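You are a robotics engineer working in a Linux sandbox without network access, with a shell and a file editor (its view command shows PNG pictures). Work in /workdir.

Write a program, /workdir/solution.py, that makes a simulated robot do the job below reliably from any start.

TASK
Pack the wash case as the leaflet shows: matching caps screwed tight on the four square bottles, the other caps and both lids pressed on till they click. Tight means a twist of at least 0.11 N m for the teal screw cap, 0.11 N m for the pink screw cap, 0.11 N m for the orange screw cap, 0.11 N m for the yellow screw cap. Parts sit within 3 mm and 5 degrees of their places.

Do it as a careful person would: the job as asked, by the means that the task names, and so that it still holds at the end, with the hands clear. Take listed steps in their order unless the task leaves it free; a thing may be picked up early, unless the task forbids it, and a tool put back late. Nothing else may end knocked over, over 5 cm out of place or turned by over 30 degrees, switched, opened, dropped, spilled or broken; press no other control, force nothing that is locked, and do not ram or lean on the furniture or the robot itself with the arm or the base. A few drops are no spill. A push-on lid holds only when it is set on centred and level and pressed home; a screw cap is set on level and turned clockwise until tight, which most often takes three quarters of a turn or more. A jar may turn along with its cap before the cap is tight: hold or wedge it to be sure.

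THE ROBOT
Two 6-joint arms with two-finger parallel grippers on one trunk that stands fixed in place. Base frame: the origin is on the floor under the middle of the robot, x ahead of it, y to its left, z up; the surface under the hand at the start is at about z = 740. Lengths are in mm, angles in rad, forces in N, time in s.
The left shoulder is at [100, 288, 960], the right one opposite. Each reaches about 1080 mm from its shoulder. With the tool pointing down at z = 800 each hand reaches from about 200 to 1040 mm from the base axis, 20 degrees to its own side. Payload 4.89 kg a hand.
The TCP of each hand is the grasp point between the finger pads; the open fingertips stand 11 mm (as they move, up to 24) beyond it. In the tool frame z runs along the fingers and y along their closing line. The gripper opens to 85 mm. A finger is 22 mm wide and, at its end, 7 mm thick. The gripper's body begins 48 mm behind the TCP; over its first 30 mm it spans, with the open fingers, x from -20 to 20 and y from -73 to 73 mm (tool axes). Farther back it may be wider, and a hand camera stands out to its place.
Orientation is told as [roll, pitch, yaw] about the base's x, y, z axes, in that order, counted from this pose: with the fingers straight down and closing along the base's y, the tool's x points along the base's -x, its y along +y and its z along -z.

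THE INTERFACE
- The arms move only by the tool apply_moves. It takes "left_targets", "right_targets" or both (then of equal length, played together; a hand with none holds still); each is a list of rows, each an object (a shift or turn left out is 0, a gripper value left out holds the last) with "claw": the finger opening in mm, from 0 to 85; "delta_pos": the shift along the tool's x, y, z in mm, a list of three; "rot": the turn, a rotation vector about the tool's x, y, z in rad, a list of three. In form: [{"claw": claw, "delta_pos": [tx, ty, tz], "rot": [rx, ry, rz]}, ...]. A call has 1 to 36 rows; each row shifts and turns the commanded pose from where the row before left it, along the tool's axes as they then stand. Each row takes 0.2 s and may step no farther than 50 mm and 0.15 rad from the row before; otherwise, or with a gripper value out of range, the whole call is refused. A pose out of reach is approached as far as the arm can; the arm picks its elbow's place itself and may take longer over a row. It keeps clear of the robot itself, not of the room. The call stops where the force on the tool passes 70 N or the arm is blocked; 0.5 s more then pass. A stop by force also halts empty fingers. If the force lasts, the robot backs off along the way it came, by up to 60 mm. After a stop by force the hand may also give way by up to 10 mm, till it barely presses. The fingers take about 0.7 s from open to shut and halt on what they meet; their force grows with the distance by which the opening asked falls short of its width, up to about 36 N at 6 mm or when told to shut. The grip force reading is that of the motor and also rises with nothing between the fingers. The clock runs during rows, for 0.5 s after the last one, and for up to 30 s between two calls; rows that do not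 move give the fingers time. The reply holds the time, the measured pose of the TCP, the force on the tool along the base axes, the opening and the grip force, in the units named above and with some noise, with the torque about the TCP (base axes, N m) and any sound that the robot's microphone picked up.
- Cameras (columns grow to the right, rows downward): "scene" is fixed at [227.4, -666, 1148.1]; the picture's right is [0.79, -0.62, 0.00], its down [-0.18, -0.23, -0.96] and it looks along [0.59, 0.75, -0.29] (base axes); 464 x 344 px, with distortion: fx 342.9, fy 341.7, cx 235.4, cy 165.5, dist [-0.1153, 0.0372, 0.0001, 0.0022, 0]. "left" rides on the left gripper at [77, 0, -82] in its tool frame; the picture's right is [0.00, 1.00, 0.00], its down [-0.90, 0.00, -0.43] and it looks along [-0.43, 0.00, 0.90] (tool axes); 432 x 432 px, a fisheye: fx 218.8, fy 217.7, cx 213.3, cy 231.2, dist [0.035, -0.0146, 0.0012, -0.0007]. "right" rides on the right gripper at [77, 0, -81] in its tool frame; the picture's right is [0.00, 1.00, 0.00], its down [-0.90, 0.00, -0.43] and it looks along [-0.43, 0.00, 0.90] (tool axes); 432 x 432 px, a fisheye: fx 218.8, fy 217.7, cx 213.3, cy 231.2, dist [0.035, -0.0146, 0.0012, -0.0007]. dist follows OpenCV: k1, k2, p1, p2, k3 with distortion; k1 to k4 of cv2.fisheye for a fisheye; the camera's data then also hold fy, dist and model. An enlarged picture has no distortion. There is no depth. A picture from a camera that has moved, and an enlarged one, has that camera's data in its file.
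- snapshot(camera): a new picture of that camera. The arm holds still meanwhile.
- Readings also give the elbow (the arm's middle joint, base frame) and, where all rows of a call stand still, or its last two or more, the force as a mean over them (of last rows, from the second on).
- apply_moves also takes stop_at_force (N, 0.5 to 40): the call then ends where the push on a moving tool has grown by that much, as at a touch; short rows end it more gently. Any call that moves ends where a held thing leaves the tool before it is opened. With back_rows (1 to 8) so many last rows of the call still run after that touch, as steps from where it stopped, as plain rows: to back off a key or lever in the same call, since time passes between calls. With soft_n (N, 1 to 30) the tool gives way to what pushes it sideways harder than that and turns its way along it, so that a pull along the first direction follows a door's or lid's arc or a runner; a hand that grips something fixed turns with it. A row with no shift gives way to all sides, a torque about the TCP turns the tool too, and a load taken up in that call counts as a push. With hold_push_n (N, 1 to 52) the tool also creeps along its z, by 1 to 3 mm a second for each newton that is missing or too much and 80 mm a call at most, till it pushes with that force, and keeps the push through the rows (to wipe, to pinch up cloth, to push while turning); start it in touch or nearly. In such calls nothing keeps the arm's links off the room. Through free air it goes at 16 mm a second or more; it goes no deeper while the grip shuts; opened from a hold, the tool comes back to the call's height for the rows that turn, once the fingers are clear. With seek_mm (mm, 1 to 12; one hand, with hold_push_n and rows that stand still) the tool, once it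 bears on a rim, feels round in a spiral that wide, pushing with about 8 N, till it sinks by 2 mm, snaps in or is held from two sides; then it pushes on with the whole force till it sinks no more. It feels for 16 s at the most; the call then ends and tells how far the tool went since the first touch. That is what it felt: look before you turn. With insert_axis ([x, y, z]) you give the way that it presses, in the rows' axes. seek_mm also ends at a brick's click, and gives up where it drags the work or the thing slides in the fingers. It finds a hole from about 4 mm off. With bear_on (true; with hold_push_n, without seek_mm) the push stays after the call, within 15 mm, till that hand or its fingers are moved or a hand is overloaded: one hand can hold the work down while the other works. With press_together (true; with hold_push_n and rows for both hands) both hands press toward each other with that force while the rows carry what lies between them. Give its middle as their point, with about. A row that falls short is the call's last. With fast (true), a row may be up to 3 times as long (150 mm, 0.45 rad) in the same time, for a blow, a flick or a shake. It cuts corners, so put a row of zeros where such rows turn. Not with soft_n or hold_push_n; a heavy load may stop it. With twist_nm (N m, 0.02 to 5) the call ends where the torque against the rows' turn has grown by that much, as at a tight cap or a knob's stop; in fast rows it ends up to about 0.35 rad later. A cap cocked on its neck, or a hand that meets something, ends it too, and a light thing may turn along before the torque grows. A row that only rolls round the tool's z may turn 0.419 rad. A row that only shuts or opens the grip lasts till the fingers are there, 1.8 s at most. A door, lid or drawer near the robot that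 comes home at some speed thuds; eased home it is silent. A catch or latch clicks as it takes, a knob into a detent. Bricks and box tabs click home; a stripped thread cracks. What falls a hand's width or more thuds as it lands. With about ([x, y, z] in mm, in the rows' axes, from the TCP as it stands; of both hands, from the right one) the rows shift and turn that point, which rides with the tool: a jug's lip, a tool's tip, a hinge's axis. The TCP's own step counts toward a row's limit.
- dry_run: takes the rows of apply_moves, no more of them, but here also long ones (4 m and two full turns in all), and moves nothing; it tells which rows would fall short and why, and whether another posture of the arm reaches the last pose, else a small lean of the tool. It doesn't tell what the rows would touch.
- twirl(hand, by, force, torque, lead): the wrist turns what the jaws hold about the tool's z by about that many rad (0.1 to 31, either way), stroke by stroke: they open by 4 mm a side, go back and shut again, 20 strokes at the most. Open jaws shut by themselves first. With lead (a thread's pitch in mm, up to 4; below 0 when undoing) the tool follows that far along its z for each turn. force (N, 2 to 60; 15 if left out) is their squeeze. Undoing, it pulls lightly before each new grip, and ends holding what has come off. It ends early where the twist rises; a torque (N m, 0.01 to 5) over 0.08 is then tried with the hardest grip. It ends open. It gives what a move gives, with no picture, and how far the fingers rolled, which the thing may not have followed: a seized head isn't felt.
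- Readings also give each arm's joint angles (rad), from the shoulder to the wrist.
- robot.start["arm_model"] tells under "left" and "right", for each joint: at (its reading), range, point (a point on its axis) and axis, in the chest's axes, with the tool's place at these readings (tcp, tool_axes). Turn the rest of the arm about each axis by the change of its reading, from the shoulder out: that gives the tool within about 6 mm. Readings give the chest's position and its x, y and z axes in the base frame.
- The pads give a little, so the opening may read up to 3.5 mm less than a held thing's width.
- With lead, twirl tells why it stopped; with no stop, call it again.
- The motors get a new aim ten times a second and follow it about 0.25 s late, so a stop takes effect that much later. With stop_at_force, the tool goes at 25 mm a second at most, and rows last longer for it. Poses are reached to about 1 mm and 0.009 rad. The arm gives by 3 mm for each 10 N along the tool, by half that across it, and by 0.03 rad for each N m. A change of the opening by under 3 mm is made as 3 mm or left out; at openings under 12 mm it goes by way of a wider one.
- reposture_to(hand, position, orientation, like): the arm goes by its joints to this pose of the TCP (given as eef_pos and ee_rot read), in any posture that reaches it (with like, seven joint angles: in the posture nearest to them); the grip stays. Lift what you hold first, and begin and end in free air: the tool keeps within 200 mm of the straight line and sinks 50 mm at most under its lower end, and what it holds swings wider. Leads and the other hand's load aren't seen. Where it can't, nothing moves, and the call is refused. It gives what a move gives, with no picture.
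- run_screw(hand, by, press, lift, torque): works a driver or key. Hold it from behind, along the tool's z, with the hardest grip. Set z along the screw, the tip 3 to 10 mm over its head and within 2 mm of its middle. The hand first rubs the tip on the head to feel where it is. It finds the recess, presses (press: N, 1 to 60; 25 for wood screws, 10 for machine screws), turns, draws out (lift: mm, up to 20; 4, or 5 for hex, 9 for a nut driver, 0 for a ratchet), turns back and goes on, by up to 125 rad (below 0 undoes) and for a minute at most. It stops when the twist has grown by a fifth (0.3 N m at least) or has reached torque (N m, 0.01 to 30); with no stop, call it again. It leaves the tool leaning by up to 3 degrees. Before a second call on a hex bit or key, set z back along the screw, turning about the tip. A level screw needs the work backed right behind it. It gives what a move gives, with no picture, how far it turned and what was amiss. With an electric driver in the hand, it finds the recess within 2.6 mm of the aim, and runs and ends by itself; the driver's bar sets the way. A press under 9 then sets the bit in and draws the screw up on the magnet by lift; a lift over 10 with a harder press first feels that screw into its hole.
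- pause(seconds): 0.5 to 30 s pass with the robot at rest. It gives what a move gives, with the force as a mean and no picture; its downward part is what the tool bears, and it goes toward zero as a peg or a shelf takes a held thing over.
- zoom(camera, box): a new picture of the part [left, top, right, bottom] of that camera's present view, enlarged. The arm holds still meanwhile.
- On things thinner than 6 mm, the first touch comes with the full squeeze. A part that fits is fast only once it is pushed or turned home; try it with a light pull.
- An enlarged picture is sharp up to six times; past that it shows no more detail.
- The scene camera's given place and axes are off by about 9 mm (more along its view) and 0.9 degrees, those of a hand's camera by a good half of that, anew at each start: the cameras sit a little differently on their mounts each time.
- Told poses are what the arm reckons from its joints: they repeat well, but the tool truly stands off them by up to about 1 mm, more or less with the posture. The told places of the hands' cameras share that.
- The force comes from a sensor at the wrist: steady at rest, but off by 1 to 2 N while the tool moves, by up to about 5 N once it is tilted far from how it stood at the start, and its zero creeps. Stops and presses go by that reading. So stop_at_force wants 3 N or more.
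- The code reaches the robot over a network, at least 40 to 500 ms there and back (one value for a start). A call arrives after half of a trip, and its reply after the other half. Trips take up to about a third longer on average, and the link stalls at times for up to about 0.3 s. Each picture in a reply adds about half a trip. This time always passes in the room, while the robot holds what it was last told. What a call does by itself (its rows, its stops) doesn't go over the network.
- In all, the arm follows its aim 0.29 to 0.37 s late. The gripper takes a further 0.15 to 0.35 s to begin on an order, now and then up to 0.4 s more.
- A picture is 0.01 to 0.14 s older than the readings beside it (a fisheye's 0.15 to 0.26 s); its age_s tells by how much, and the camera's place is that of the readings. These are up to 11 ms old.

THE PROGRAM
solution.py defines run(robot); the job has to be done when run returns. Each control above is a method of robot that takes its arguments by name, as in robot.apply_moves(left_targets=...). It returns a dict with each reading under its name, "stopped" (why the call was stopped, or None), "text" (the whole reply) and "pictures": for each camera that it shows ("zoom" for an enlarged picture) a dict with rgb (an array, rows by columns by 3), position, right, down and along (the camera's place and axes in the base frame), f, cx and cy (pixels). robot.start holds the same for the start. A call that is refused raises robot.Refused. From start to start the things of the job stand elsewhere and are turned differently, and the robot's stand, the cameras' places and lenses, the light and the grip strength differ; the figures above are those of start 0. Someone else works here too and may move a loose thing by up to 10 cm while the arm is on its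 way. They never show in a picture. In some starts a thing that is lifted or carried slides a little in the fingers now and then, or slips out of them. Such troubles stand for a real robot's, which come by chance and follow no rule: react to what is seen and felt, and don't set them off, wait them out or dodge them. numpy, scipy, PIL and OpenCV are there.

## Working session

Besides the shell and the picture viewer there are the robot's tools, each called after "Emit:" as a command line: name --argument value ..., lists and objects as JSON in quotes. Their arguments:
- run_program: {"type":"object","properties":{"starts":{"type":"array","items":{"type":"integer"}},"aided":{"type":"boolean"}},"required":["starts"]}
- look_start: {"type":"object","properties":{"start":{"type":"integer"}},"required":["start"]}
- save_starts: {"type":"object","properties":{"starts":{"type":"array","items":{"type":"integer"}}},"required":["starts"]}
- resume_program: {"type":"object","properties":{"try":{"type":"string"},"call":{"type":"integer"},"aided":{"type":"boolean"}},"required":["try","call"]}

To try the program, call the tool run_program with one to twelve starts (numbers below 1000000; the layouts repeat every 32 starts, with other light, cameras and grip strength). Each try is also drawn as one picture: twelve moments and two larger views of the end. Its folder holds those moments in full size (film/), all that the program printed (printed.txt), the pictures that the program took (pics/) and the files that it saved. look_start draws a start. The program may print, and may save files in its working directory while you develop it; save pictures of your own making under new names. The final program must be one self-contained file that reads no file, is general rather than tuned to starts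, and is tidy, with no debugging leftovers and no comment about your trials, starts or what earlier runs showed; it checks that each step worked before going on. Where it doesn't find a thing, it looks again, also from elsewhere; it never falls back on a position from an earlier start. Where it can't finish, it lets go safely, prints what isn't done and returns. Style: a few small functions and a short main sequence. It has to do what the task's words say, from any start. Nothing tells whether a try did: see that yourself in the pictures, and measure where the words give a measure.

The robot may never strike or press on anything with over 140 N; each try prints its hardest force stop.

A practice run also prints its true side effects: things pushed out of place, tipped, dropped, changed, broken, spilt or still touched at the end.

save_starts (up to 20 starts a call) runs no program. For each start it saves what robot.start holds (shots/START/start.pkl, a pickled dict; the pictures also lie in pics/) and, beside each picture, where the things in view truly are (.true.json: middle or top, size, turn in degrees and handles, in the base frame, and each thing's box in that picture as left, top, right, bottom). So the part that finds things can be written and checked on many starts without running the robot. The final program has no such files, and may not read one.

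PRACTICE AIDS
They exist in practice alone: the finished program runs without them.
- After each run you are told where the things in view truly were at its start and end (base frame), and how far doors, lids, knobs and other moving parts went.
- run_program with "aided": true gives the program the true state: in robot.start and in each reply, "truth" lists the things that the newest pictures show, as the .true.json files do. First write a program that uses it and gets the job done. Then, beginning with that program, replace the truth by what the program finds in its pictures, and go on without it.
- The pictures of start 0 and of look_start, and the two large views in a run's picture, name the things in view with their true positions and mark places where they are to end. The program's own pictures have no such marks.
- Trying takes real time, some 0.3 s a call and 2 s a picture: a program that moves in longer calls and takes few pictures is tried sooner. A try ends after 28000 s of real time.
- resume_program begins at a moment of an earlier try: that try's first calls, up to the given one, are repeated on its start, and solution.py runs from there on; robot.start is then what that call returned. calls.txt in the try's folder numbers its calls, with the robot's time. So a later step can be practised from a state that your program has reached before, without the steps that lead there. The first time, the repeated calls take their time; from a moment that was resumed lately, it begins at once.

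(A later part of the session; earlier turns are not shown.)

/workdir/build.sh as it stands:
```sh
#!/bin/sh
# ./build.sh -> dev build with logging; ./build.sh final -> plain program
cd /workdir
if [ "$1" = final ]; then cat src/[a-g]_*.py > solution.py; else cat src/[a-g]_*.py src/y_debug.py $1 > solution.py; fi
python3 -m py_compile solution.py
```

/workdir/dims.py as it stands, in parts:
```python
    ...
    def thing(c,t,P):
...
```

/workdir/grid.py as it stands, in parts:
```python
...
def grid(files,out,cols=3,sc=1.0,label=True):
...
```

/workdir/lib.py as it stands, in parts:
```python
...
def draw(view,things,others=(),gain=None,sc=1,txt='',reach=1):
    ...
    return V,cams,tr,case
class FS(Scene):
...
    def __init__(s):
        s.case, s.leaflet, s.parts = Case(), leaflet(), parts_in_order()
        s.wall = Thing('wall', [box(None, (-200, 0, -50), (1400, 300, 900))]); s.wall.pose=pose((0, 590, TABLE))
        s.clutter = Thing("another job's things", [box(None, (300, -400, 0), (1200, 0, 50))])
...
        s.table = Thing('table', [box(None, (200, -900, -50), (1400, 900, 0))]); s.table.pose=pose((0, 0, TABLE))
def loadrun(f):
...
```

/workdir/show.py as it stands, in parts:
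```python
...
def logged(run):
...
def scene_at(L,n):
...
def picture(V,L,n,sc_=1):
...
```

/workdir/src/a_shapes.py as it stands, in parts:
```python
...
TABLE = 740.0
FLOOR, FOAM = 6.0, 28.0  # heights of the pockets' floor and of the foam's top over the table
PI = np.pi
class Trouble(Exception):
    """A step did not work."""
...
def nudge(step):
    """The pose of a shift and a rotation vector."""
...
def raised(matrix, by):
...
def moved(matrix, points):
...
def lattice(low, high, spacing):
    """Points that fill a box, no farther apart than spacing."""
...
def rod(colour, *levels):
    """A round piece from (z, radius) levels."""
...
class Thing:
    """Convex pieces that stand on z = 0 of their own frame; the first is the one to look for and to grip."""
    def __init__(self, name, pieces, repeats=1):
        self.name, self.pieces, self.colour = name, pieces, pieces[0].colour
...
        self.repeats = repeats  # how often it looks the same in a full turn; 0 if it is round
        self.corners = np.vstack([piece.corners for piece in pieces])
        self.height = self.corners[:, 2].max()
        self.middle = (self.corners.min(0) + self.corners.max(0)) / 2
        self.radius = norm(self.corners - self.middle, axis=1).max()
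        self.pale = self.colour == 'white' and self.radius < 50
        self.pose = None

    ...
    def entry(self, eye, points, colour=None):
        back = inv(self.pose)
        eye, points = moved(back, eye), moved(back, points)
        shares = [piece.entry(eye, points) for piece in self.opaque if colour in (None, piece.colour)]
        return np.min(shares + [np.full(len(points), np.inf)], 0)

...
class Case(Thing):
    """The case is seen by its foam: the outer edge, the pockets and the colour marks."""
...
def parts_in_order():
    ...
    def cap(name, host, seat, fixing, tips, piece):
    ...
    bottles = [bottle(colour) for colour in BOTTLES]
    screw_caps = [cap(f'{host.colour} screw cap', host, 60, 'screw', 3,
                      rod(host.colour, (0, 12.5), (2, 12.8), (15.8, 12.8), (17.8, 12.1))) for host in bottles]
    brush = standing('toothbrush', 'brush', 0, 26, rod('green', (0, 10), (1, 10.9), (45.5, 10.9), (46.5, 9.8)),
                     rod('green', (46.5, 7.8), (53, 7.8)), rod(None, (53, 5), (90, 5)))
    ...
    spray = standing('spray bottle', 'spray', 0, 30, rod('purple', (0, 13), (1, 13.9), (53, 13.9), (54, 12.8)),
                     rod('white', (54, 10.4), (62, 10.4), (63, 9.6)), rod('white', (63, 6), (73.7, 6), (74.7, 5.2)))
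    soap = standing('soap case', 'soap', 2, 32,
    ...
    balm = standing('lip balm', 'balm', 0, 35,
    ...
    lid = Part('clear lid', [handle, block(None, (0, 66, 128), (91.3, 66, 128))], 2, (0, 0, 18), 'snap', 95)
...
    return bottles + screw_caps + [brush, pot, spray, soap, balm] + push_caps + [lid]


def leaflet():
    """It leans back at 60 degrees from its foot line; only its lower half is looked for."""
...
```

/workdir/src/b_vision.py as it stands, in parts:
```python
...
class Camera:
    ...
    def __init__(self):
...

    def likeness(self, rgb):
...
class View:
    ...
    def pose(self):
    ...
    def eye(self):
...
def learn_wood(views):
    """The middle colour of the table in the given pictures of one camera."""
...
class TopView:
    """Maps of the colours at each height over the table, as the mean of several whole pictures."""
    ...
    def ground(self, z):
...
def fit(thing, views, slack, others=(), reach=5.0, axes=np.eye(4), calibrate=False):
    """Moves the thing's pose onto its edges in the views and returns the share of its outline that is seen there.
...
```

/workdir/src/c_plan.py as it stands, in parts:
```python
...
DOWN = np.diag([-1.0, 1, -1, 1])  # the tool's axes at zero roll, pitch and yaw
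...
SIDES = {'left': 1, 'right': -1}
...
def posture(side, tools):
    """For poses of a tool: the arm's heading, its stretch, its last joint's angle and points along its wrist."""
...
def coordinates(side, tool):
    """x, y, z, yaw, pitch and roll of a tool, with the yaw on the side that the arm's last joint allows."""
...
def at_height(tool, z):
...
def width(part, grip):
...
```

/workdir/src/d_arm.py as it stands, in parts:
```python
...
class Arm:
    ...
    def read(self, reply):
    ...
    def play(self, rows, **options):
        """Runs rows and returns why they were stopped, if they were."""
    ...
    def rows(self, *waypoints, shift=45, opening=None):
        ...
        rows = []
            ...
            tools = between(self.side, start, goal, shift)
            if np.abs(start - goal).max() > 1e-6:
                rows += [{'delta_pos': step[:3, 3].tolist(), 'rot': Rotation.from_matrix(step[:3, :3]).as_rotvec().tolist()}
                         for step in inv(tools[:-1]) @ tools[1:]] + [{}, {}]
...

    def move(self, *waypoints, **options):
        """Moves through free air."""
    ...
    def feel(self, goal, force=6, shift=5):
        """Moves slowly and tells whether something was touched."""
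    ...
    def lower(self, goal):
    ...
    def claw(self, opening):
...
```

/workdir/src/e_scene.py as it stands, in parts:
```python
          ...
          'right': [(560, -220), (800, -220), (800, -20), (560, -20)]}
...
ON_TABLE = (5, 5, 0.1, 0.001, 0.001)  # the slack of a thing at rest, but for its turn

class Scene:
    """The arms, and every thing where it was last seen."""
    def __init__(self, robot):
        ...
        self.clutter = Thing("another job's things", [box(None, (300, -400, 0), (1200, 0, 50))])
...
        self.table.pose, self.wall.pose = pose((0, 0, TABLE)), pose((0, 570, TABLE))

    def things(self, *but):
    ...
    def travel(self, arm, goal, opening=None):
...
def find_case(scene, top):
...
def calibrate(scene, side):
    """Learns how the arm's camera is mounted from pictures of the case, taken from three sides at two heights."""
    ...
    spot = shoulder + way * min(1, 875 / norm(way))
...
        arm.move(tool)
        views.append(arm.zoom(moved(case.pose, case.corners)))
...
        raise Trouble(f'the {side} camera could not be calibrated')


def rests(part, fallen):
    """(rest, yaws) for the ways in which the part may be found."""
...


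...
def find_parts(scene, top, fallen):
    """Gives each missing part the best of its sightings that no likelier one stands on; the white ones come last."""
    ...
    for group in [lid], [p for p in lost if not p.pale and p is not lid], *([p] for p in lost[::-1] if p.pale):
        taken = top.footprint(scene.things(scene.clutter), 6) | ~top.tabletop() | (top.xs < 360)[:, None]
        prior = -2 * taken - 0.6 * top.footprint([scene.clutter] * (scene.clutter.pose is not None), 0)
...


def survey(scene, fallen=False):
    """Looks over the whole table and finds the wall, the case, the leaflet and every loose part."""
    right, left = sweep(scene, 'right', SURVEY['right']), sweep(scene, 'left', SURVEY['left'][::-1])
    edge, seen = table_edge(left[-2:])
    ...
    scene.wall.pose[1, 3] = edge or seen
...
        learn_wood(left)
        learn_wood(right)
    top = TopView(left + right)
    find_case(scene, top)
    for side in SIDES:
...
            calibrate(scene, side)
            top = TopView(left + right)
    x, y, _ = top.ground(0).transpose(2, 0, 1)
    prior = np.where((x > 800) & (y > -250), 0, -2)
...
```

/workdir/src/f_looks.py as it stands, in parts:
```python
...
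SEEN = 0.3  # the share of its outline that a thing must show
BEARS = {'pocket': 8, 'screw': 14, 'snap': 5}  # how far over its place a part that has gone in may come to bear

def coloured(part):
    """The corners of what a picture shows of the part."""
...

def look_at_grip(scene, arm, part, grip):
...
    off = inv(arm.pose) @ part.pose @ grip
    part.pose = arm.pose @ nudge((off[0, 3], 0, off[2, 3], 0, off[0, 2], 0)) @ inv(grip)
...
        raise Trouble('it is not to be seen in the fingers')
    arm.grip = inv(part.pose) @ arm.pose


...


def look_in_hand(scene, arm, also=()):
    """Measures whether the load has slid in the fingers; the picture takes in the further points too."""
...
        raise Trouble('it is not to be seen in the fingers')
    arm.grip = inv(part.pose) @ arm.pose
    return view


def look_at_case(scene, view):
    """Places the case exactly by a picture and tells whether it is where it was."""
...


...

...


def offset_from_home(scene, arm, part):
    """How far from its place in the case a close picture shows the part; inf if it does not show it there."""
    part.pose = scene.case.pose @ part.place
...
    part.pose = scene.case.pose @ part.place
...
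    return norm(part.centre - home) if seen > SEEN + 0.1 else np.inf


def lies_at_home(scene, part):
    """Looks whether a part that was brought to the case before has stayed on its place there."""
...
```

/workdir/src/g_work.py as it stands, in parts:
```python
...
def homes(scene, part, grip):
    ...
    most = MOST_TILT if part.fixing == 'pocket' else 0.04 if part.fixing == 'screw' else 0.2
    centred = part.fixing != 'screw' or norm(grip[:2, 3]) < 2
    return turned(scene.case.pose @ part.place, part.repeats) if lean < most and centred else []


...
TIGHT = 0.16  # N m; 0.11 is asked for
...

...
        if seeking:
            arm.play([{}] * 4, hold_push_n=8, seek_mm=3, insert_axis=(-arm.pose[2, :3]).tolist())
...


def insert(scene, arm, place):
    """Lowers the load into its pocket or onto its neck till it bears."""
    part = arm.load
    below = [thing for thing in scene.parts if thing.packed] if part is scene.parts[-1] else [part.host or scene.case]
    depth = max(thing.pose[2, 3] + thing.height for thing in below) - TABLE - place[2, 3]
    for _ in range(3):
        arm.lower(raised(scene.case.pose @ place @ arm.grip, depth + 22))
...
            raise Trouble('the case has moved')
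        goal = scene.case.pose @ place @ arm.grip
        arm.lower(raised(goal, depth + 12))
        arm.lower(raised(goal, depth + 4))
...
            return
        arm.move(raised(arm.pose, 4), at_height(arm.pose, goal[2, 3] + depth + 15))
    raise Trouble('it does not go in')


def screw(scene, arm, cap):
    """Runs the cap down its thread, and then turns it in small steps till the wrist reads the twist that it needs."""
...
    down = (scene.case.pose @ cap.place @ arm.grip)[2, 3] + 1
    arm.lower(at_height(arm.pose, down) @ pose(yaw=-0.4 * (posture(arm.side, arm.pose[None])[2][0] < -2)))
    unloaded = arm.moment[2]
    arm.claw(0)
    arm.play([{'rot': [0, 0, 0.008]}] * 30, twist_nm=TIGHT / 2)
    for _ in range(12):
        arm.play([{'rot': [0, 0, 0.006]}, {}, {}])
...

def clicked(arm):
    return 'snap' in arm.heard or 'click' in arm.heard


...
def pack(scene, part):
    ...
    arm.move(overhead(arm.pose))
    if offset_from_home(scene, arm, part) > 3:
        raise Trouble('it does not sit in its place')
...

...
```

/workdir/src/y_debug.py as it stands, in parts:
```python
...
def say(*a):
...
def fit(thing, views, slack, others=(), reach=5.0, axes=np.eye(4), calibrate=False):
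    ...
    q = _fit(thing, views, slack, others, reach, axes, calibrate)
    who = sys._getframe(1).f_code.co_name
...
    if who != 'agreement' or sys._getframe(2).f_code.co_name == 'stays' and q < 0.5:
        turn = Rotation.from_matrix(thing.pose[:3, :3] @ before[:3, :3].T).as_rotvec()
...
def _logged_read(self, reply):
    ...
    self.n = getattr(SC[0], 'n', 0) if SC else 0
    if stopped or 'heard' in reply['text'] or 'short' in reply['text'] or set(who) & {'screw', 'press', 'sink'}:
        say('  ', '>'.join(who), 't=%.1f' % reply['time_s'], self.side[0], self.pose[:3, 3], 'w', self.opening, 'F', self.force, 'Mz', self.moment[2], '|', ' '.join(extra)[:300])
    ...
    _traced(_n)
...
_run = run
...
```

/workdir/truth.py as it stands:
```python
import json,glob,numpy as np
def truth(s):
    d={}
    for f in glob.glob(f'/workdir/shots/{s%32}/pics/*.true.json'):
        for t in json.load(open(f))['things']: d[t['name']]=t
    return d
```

View /workdir/v/a.png

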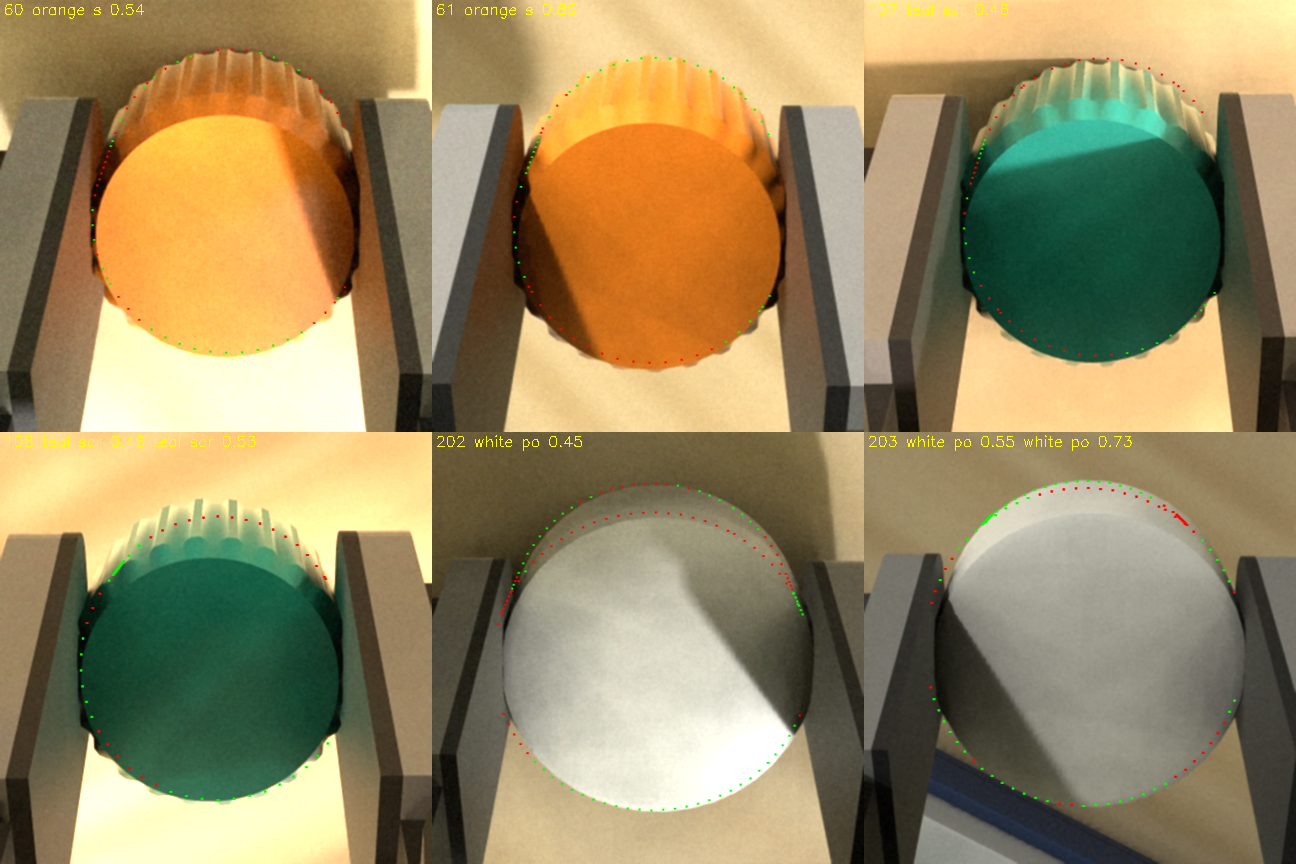

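```bash
cd /workdir; grep -h "fingers rolled" runs/017_start10[256]/log.txt | cut -c20-170 | head -4; grep -h -B1 "fingers rolled" runs/017_start10[1256]/log.txt | grep -o "\] w.*\|[0-9.]*\] w" | awk '{print $1}' | tr '\n' ' '; python3 - <<'E'
import re
def sub(p,a,b,n=1):
    s=open(p).read(); assert a in s,(p,a); s=s.replace(a,b) if n==0 else s.replace(a,b,n); open(p,'w').write(s)
# opaque pieces
sub('src/a_shapes.py',"""        self.repeats = repeats  # how""","""        self.opaque = pieces
        self.repeats = repeats  # how""")
sub('src/a_shapes.py',"for piece in self.pieces if colour in (None, piece.colour)]","for piece in self.opaque if colour in (None, piece.colour)]")
sub('src/a_shapes.py',"    lid.place = lid.place @ pose(yaw=PI / 2)\n","    lid.place, lid.opaque = lid.place @ pose(yaw=PI / 2), [handle]\n")
sub('src/e_scene.py',"""        self.table.pose, self.wall.pose =""","""        self.wall.opaque = self.clutter.opaque = []
        self.table.pose, self.wall.pose =""")
sub('src/e_scene.py',"""    def opaque(self, *but):
        return self.things(self.wall, self.clutter, self.parts[-1], *but)

""","")
sub('src/f_looks.py',"scene.opaque(","scene.things(",0)
sub('lib.py',"class FS(Scene):\n","class FS(Scene):\n    opaque=Scene.things\n")
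sub('lib.py',"        s.table = Thing(","        s.wall.opaque=s.clutter.opaque=[]\n        s.table = Thing(")
# calibration
sub('src/b_vision.py',"        self.mount, self.wood = np.eye(4), np.zeros(3)\n","        self.mount, self.wood, self.calibrated = np.eye(4), np.zeros(3), False\n")
s=open('src/e_scene.py').read()
a=s.index("    for z, turn in (930, -1)"); b=s.index("def rests(")
s=s[:a]+'''    tools = [pose((*spot, z), np.arctan2(way[1], way[0]) + turn * 2 * PI / 3) @ DOWN
             for z, turn in ((930, -1), (930, 0), (930, 1), (808, 1), (808, 0), (808, -1))]
    scene.travel(arm, tools[0], 85)
    for tool in tools:
        arm.move(tool)
        views.append(arm.zoom(moved(case.pose, case.corners)))
    for some, reach in (views[:3], 12), (views, 4):
        fit(case, some, (10, 10, 0.3, 0.002, 0.002, 0.1), reach=reach, calibrate=True)
    arm.camera.calibrated = min(fit(case, [view], FIXED, reach=1) for view in views) > 0.6
    if not arm.camera.calibrated:
        arm.camera.mount = np.eye(4)
        raise Trouble(f'the {side} camera could not be calibrated')


'''+s[b:]
s=s.replace("ON_TABLE = (5,","FIXED = (0.001,) * 6\nON_TABLE = (5,")
s=s.replace("""    first = scene.case.pose is None
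    right, left""","""    right, left""")
a=s.index("    if first:\n"); b=s.index("    x, y, _ = top.ground(0)")
s=s[:a]+'''    if scene.case.pose is None:
        learn_wood(left)
        learn_wood(right)
    top = TopView(left + right)
    find_case(scene, top)
    for side in SIDES:
        if not scene.arms[side].camera.calibrated:
            calibrate(scene, side)
            top = TopView(left + right)
'''+s[b:]
open('src/e_scene.py','w').write(s)
sub('src/d_arm.py',"""            if np.abs(start - goal).max() > 1e-6:
""","""            if np.abs(start - goal).max() > 1e-6:
""")
# looks
s=open('src/f_looks.py').read()
a=s.index("def look_at_grip("); b=s.index("def look_at_case(")
s=s[:a]+'''def look_at_grip(scene, arm, part, grip):
    """Measures the grip on a part that still rests where it was taken; the pads have about centred and squared it."""
    off = inv(arm.pose) @ part.pose @ grip
    part.pose = arm.pose @ nudge((off[0, 3], 0, off[2, 3], 0, off[0, 2], 0)) @ inv(grip)
    level, view = pose(yaw=coordinates(arm.side, arm.pose)[3]), arm.zoom(coloured(part))
    if fit(part, [view], (1, 1, 0.05, 0.001, 0.001, 0.005), scene.things(part), 3, level) < SEEN / 2:
        raise Trouble('it is not to be seen in the fingers')
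    arm.grip = inv(part.pose) @ arm.pose


def check(scene, part, view, usual, unusual, axes=np.eye(4)):
    """Fits the part within its usual slack, unless it shows clearly better farther off; returns the share seen."""
    start, others = part.pose, scene.things(part)
    near, near_pose, near_corners = fit(part, [view], usual, others, 2, axes), part.pose, coloured(part)
    part.pose = start
    far = fit(part, [view], unusual, others, 8, axes)
    if far < near + 0.2 or norm(coloured(part) - near_corners, axis=1).max() < 1.5:
        part.pose = near_pose
    return max(near, far)


def look_in_hand(scene, arm, also=()):
    """Measures whether the load has slid in the fingers; the picture takes in the further points too."""
    part, view = arm.load, arm.zoom(np.vstack([coloured(arm.load), *also]))
    if check(scene, part, view, FIXED, (1, 0.3, 3, 0.001, 0.05, 0.001), arm.pose) < SEEN / 2:
        raise Trouble('it is not to be seen in the fingers')
    arm.grip = inv(part.pose) @ arm.pose
    return view


'''+s[b:]
a=s.index("def offset_from_home("); b=s.index("def lies_at_home(")
s=s[:a]+'''def surroundings(place, z):
    return moved(place, lattice((-45, -45, z), (45, 45, z), 90))


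def offset_from_home(scene, arm, part):
    """How far from its place in the case a close picture shows the part; inf if it does not show it there."""
    part.pose = scene.case.pose @ part.place
    view = arm.zoom(np.vstack([coloured(part), surroundings(part.pose, FOAM - part.place[2, 3])]))
    look_at_case(scene, arm, view)
    part.pose = scene.case.pose @ part.place
    home, turn = part.centre, 0.03 if part.repeats else 0.001
    seen = check(scene, part, view, (0.5, 0.5, 0.1, 0.001, 0.001, turn), (0.5, 0.5, 5, 0.02, 0.02, turn))
    return norm(part.centre - home) if seen > SEEN + 0.1 else np.inf


'''+s[b:]
s=s.replace("offset_from_home(scene, arm, part, BEARS[part.fixing])","offset_from_home(scene, arm, part)")
s=s.replace("def look_at_case(scene, arm, view)","def look_at_case(scene, view)").replace("look_at_case(scene, arm, view)","look_at_case(scene, view)")
open('src/f_looks.py','w').write(s)
sub('src/g_work.py',"look_at_case(scene, arm, view)","look_at_case(scene, view)")
sub('src/g_work.py',"norm(grip[:2, 3]) < 1","norm(grip[:2, 3]) < 2")
s=open('src/g_work.py').read()
a=s.index("def insert("); b=s.index("def clicked(")
s=s[:a]+'''def sink(arm, z, bears):
    """Lowers the load till it bears, at last feeling round for the way in; tells whether it got to within bears of z."""
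    for force, seeking in (6, False), (10, False), (6, True):
        if seeking:
            arm.play([{}] * 4, hold_push_n=8, seek_mm=3, insert_axis=(-arm.pose[2, :3]).tolist())
        touched = arm.feel(at_height(arm.pose, z - 10), force, 2.5)
        if arm.pose[2, 3] - z < bears:
            return touched
    return False


def insert(scene, arm, place):
    """Lowers the load into its pocket or onto its neck till it bears."""
    part = arm.load
    below = [thing for thing in scene.parts if thing.packed] if part is scene.parts[-1] else [part.host or scene.case]
    depth = max(thing.pose[2, 3] + thing.height for thing in below) - TABLE - place[2, 3]
    for _ in range(3):
        arm.lower(raised(scene.case.pose @ place @ arm.grip, depth + 22))
        if not look_at_case(scene, look_in_hand(scene, arm, [surroundings(scene.case.pose @ place, depth)])):
            raise Trouble('the case has moved')
        goal = scene.case.pose @ place @ arm.grip
        arm.lower(raised(goal, depth + 12))
        arm.lower(raised(goal, depth + 4))
        if sink(arm, goal[2, 3], BEARS[part.fixing]):
            return
        arm.move(raised(arm.pose, 4), at_height(arm.pose, goal[2, 3] + depth + 15))
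    raise Trouble('it does not go in')


def screw(scene, arm, cap):
    """Runs the cap down its thread, and then turns it in small steps till the wrist reads the twist that it needs."""
    stopped = arm.read(arm.robot.twirl(hand=arm.side, by=25, force=25, torque=TIGHT, lead=4))
    if not stopped or arm.opening < width(cap, arm.grip):
        raise Trouble('it does not take hold')
    down = (scene.case.pose @ cap.place @ arm.grip)[2, 3] + 1
    arm.lower(at_height(arm.pose, down) @ pose(yaw=-0.4 * (posture(arm.side, arm.pose[None])[2][0] < -2)))
    unloaded = arm.moment[2]
    arm.claw(0)
    arm.play([{'rot': [0, 0, 0.008]}] * 30, twist_nm=TIGHT / 2)
    for _ in range(12):
        arm.play([{'rot': [0, 0, 0.006]}, {}, {}])
        if arm.moment[2] - unloaded > TIGHT:
            return
    raise Trouble('it does not get tight')


def press(arm):
    """Pushes harder and harder till the click is heard, and eases off again."""
    for force in 12, 20, 30, 40, 50:
        if not clicked(arm):
            arm.play([{}] * 8, hold_push_n=force)
    arm.play([{}] * 8, hold_push_n=4)
    if not clicked(arm):
        raise Trouble('it does not click')


'''+s[b:]
s=s.replace("offset_from_home(scene, arm, part) > 2.8","offset_from_home(scene, arm, part) > 3")
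open('src/g_work.py','w').write(s)
sub('src/y_debug.py',"{'screw', 'press', 'insert'}","{'screw', 'press', 'sink'}")
sub('src/y_debug.py',"""    who = sys._getframe(1).f_code.co_name
""","""    who = sys._getframe(1).f_code.co_name
    if who == 'check': who = sys._getframe(2).f_code.co_name
    if who == '<genexpr>': say('   view q=%.2f' % q); return q
""")
sub('src/y_debug.py',"MOST_TROUBLES = 5","MOST_TROUBLES = 6")
E
./build.sh; cat > t22.py <<'E'
from show import *
class A:
    def __init__(s,v): s.v=v
    def zoom(s,p): return s.v
for run in sys.argv[1:]:
    V,cams,L=logged(run); out=[]
    for n,e in enumerate(L[:-1]):
        for who,name,before,after,q in e['fits']:
            if who=='offset_from_home':
                sc,T=scene_at(L,n); out.append('%s:%.1f'%(name[:5],offset_from_home(sc,A(V[n]),T[name])))
    print(run,*out)
    vs=[n for n,e in enumerate(L[:-1]) if any(f[0]=='calibrate' for f in e['fits'])]
    for n in vs[1::2]:
        c=Case(); c.pose=L[n]['fits'][0][3]; print([round(fit(c,[v],FIXED,reach=1),2) for v in V[n-5:n+1]])
E
python3 t22.py 017_start101 017_start102 017_start105 017_start106
```

```text
crew t=368.3 l [594.8 -92.  833.1] w 39.7 F [ 0.1 -0.3 -0.6] Mz -0.01 | fingers rolled: 12.654 strokes: 7 stopped: the twist at the wrist rose to the t
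crew t=471.4 l [591.9 -34.3 833.7] w 39.0 F [-0.2  0.3 -0.5] Mz 0.01 | fingers rolled: 12.479 strokes: 7 stopped: the twist at the wrist rose to the to
crew t=603.3 l [591.2  23.4 837.3] w 38.7 F [ 0.1 -0.1  0.3] Mz 0.0 | fingers rolled: 13.736 strokes: 7 stopped: the twist at the wrist rose to the tor
crew t=700.8 r [588.4  82.4 834.3] w 38.1 F [-0.3 -0.5 -0.4] Mz 0.01 | fingers rolled: 11.641 strokes: 6 stopped: the twist at the wrist rose to the to
839.8] 834.4] 839.5] 833.8] 839.2] 832.8] 839.5] 833.9] 839.8] 833.1] 839.8] 833.7] 844.1] 837.3] 839.5] 834.3] 843.8] 838.1] 839.5] 835.3] 843.7] ] 840.3] 834.9] 840.3] 834.4] ] 837.6] 839.1] 833.9] 839.7] 834.3] 017_start101 shamp:inf shamp:inf shamp:0.4 condi:0.8 showe:0.4 lotio:inf lotio:0.6 teal :0.3 pink :0.3 orang:0.6 yello:0.5 tooth:0.5 cream:0.7 spray:0.9 soap :0.4 lip b:0.5 green:0.9 green:0.7 white:0.3 purpl:0.4
[np.float64(1.0), np.float64(1.0), np.float64(0.98), np.float64(0.97), np.float64(0.98), np.float64(0.97)]
[np.float64(0.99), np.float64(0.98), np.float64(0.98), np.float64(0.96), np.float64(0.95), np.float64(0.97)]
017_start102 shamp:1.3 condi:0.5 showe:0.5 lotio:0.6 teal :0.0 pink :0.0 orang:0.3 yello:0.4 tooth:0.7 cream:0.4 spray:0.7 spray:0.2 spray:0.6 spray:0.4 spray:0.8 soap :0.7 lip b:0.6 green:0.8 white:0.9 purpl:0.6 clear:0.1
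[np.float64(0.93), np.float64(0.99), np.float64(0.99), np.float64(0.95), np.float64(0.98), np.float64(0.92)]
[np.float64(0.98), np.float64(0.97), np.float64(0.98), np.float64(0.96), np.float64(0.93), np.float64(0.95)]
017_start105 shamp:0.4 condi:0.5 showe:0.7 lotio:0.2 teal :0.4 pink :0.3 orang:0.2 yello:0.4 tooth:0.5 cream:0.6 spray:inf soap :0.3 lip b:0.8 green:0.7 white:0.8 purpl:0.1 clear:0.7
[np.float64(0.98), np.float64(0.98), np.float64(0.99), np.float64(0.96), np.float64(0.97), np.float64(0.97)]
[np.float64(0.98), np.float64(0.98), np.float64(0.99), np.float64(0.96), np.float64(0.93), np.float64(0.96)]
017_start106 shamp:0.5 condi:0.6 showe:0.4 lotio:inf lotio:0.4 teal :0.5 pink :0.3 orang:0.4 yello:0.6 tooth:0.5 cream:0.5 spray:0.7 soap :0.4 lip b:0.4 green:inf green:0.6 green:0.6 white:0.2 purpl:0.6 clear:0.5
[np.float64(0.96), np.float64(0.99), np.float64(0.99), np.float64(0.98), np.float64(0.97), np.float64(0.94)]
[np.float64(0.98), np.float64(0.98), np.float64(0.98), np.float64(0.96), np.float64(0.93), np.float64(0.95)]
```

```bash
cd /workdir; sed -i "s/BEARS = {'pocket': 8, 'screw': 14, 'snap': 5}/BEARS = {'pocket': 8, 'screw': 9, 'snap': 4}/" src/f_looks.py; cat > t23.py <<'E'
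from show import *
class A:
    def __init__(s,v): s.v=v
    def zoom(s,p): return s.v
ims=[]
for run in sys.argv[2:]:
    V,cams,L=logged(run); out=[]
    for n,e in enumerate(L[:-1]):
        for who,name,before,after,q in e['fits'][-1:]:
            if who=='offset_from_home' and name==sys.argv[1]:
                sc,T=scene_at(L,n); d=offset_from_home(sc,A(V[n]),T[name]); p=T[name]
                ims.append(draw(V[n],[p],sc.things(),txt='%d %.1f q%.2f'%(n,d,fit(p,[V[n]],FIXED,sc.things(p),1)))); break
grid(ims[:6],'v/a.png',3)
E
python3 t23.py "spray bottle" 017_start105 017_start101 017_start106 016_start100 017_start102
```

```text
(no output)
```

View /workdir/v/a.png

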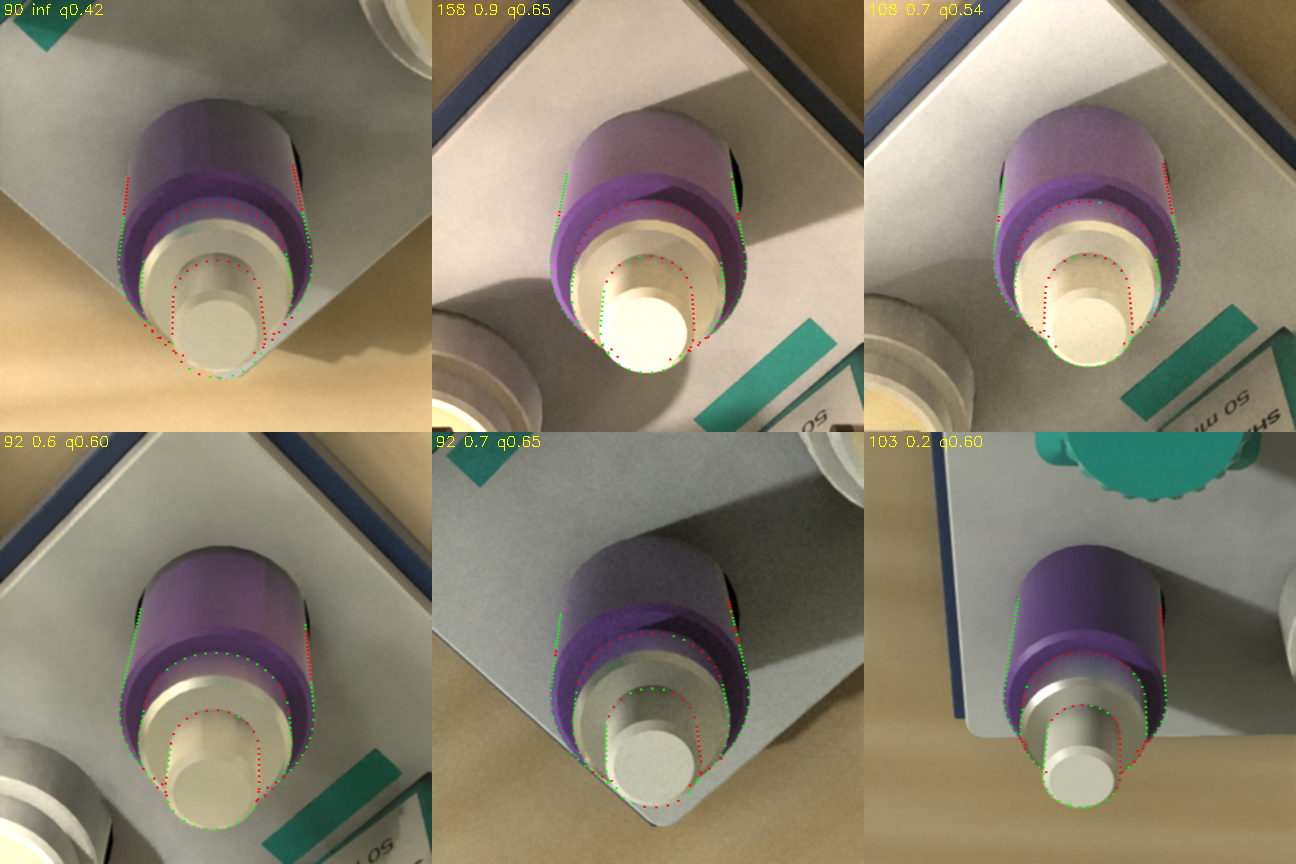

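```bash
cd /workdir; python3 - <<'E'
def sub(p,a,b,n=1):
    s=open(p).read(); assert a in s,(p,a); s=s.replace(a,b) if n==0 else s.replace(a,b,n); open(p,'w').write(s)
sub('src/a_shapes.py',"rod('white', (54, 10.4), (62, 10.4), (63, 9.6)), rod('white', (63, 6), (73.7, 6), (74.7, 5.2)))","rod(None, (54, 10.4), (62, 10.4)), rod('white', (62, 10.4), (63, 9.6)), rod(None, (63, 6), (74.5, 6)))")
E
cat > t24.py <<'E'
from show import *
for run in sys.argv[2:]:
    V,cams,L=logged(run); out=[]
    for n,e in enumerate(L[:-1]):
        for who,name,before,after,q in e['fits'][-1:]+e['fits'][:1]:
            if name==sys.argv[1]:
                sc,T=scene_at(L,n); p=T[name]; p.pose=before if who=='offset_from_home' else after
                out.append('%s %.2f>%.2f'%(who[-4:],q,fit(p,[V[n]],(1,1,.1,.001,.001,.001),sc.things(p),2))); break
    print(run,*out[:7],sep=' | ')
E
python3 t24.py "spray bottle" 017_start105 017_start101 017_start106 016_start100 017_start102; cat t4.py | head -30
```

```text
017_start105 | k_at 0.48>0.50 | k_at 0.51>0.53 | grip 0.52>0.45 | hand 0.79>0.84 | hand 0.73>0.66 | home 0.40>0.60
017_start101 | k_at 0.54>0.66 | k_at 0.53>0.67 | grip 0.56>0.63 | hand 0.68>0.72 | hand 0.67>0.72 | home 0.61>0.86
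017_start106 | k_at 0.59>0.69 | k_at 0.57>0.66 | grip 0.45>0.55 | hand 0.58>0.69 | hand 0.51>0.69 | home 0.57>0.73
016_start100 | k_at 0.58>0.68 | k_at 0.56>0.66 | grip 0.57>0.64 | hand 0.75>0.76 | hand 0.69>0.72 | hand 0.68>0.74 | home 0.59>0.74
017_start102 | k_at 0.46>0.56 | k_at 0.46>0.58 | grip 0.56>0.54 | hand 0.71>0.81 | hand 0.72>0.68 | home 0.57>0.77 | home 0.60>0.72
from lib import *
import lib
_s=sightings
def sightings(scene,top,part,allowed,fallen):
    f=_s(scene,top,part,allowed,fallen); M[part.name]=sorted([round(float(m),2) for m,_,p in f])[::-1][:2]
    return f
lib.sightings=sightings
def sets():
    for s in (2,9,10,36,45,61):
        V,cams,tr,case=setup(s); yield s,V[:6]+V[24:28],tr,case
    V,sc,E=loadrun('014_start26'); yield 26,[v for v in V if v.tag=='survey' and v.picture.get('model')=='fisheye'],truth(26),sc.case
ims=[]
for s,S,tr,case in sets():
    M={}; t0=time.time(); sc=FS(); sc.case=case
    top=TopView(S); x,y,_=top.ground(0).transpose(2,0,1)
    _, sc.leaflet.pose = next(top.candidates(sc.leaflet, np.eye(4), (-0.1, 0, 0.1), np.where((x > 800) & (y > -250),0,-2)), (0, None))
    find_parts(sc,top,False)
    print(s,'%.1fs'%(time.time()-t0),[(p.name,None if p.pose is None else round(float(norm(p.pose[:2,3]-tr[NAMES.get(p.name,p.name)]['centre'][:2])),1)) for p in sc.parts if NAMES.get(p.name,p.name) in tr and (p.pose is None or norm(p.pose[:2,3]-tr[NAMES.get(p.name,p.name)]['centre'][:2])>2.5)],{k:v for k,v in M.items() if k in('cream pot','white pot lid','clear lid') or v[0]<1.1})
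    t=sc.parts[13]
    print('   tube',[(z,round(float(c),2),round(float(hollowness(v,t,z)),2)) for v in S for z,n in((0,-1),(48,1)) for c in [unit(v.eye-t.centre)@t.pose[:3,2]*n] if c>.45 and v.shows(t.centre[None])[0]])
V,sc,E=loadrun('014_start26'); t=sc.parts[13]; vs=[v for v in V if v.tag==t.name]; fit(t,vs,slack(t))
print([(z,round(float(c),2),round(float(hollowness(v,t,z)),2)) for v in vs for z,n in((0,-1),(48,1)) for c in [unit(v.eye-t.centre)@t.pose[:3,2]*n] if c>.3])
for t in sc.parts[4],sc.parts[14],sc.parts[15]:
    vs=[v for v in V if v.tag==t.name]; fit(t,vs,slack(t)); print(t.name,[round(float(hollowness(v,t,t.height)),2) for v in vs])
```

```bash
cd /workdir; cat > t25.py <<'E'
# finder regression: first survey of each run against where the run then found the parts
from show import *
import show
_s=sightings
def sightings(scene,top,part,prior,fallen):
    f=_s(scene,top,part,prior,fallen); M[part.name]=sorted([round(float(m),2) for m,_,p in f])[::-1][:2]
    return f
import lib; lib.sightings=sightings
for run in sys.argv[1:]:
    V,cams,L=logged(run); n=[i for i,e in enumerate(L) if e['tag'] not in('survey','start')][0]
    S=[v for v in V[:n] if v.picture.get('model')=='fisheye'][-12:]; ref=L[n]['things']; M={}
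    sc=FS(); sc.case.pose=ref['wash case']; sc.leaflet.pose=ref.get('leaflet'); find_parts(sc,TopView(S),False)
    print(run,[(p.name,None if p.pose is None or p.name not in ref else round(float(norm(p.centre-moved(ref[p.name],p.middle))),1)) for p in sc.parts if p.pose is None or p.name not in ref or norm(p.centre-moved(ref[p.name],p.middle))>2],{k:v for k,v in M.items() if k in('cream pot','white pot lid','spray bottle') or v[0]<1.1})
E
python3 t25.py 016_start100 017_start101 017_start102 017_start105 017_start106; ./build.sh
```

```text
016_start100 [] {'lotion bottle': [1.08, 0.6], 'spray bottle': [1.4, 0.94], 'white pot lid': [2.2], 'cream pot': [1.46]}
017_start101 [] {'shower gel bottle': [0.98, 0.68], 'spray bottle': [1.33, 0.8], 'white pot lid': [1.95, 1.66], 'cream pot': [1.88]}
017_start102 [] {'shampoo bottle': [1.04, 0.52], 'shower gel bottle': [1.06, 0.52], 'lotion bottle': [1.01, 0.69], 'spray bottle': [1.12, 0.82], 'white pot lid': [2.1], 'cream pot': [1.11, 0.37]}
017_start105 [] {'shampoo bottle': [1.03, 0.52], 'conditioner bottle': [1.02, 0.63], 'spray bottle': [1.15, 0.93], 'white pot lid': [2.16], 'cream pot': [1.54]}
017_start106 [] {'shampoo bottle': [0.79, 0.51], 'conditioner bottle': [1.03, 0.58], 'spray bottle': [1.32, 0.89], 'white pot lid': [2.12], 'cream pot': [1.13]}
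```

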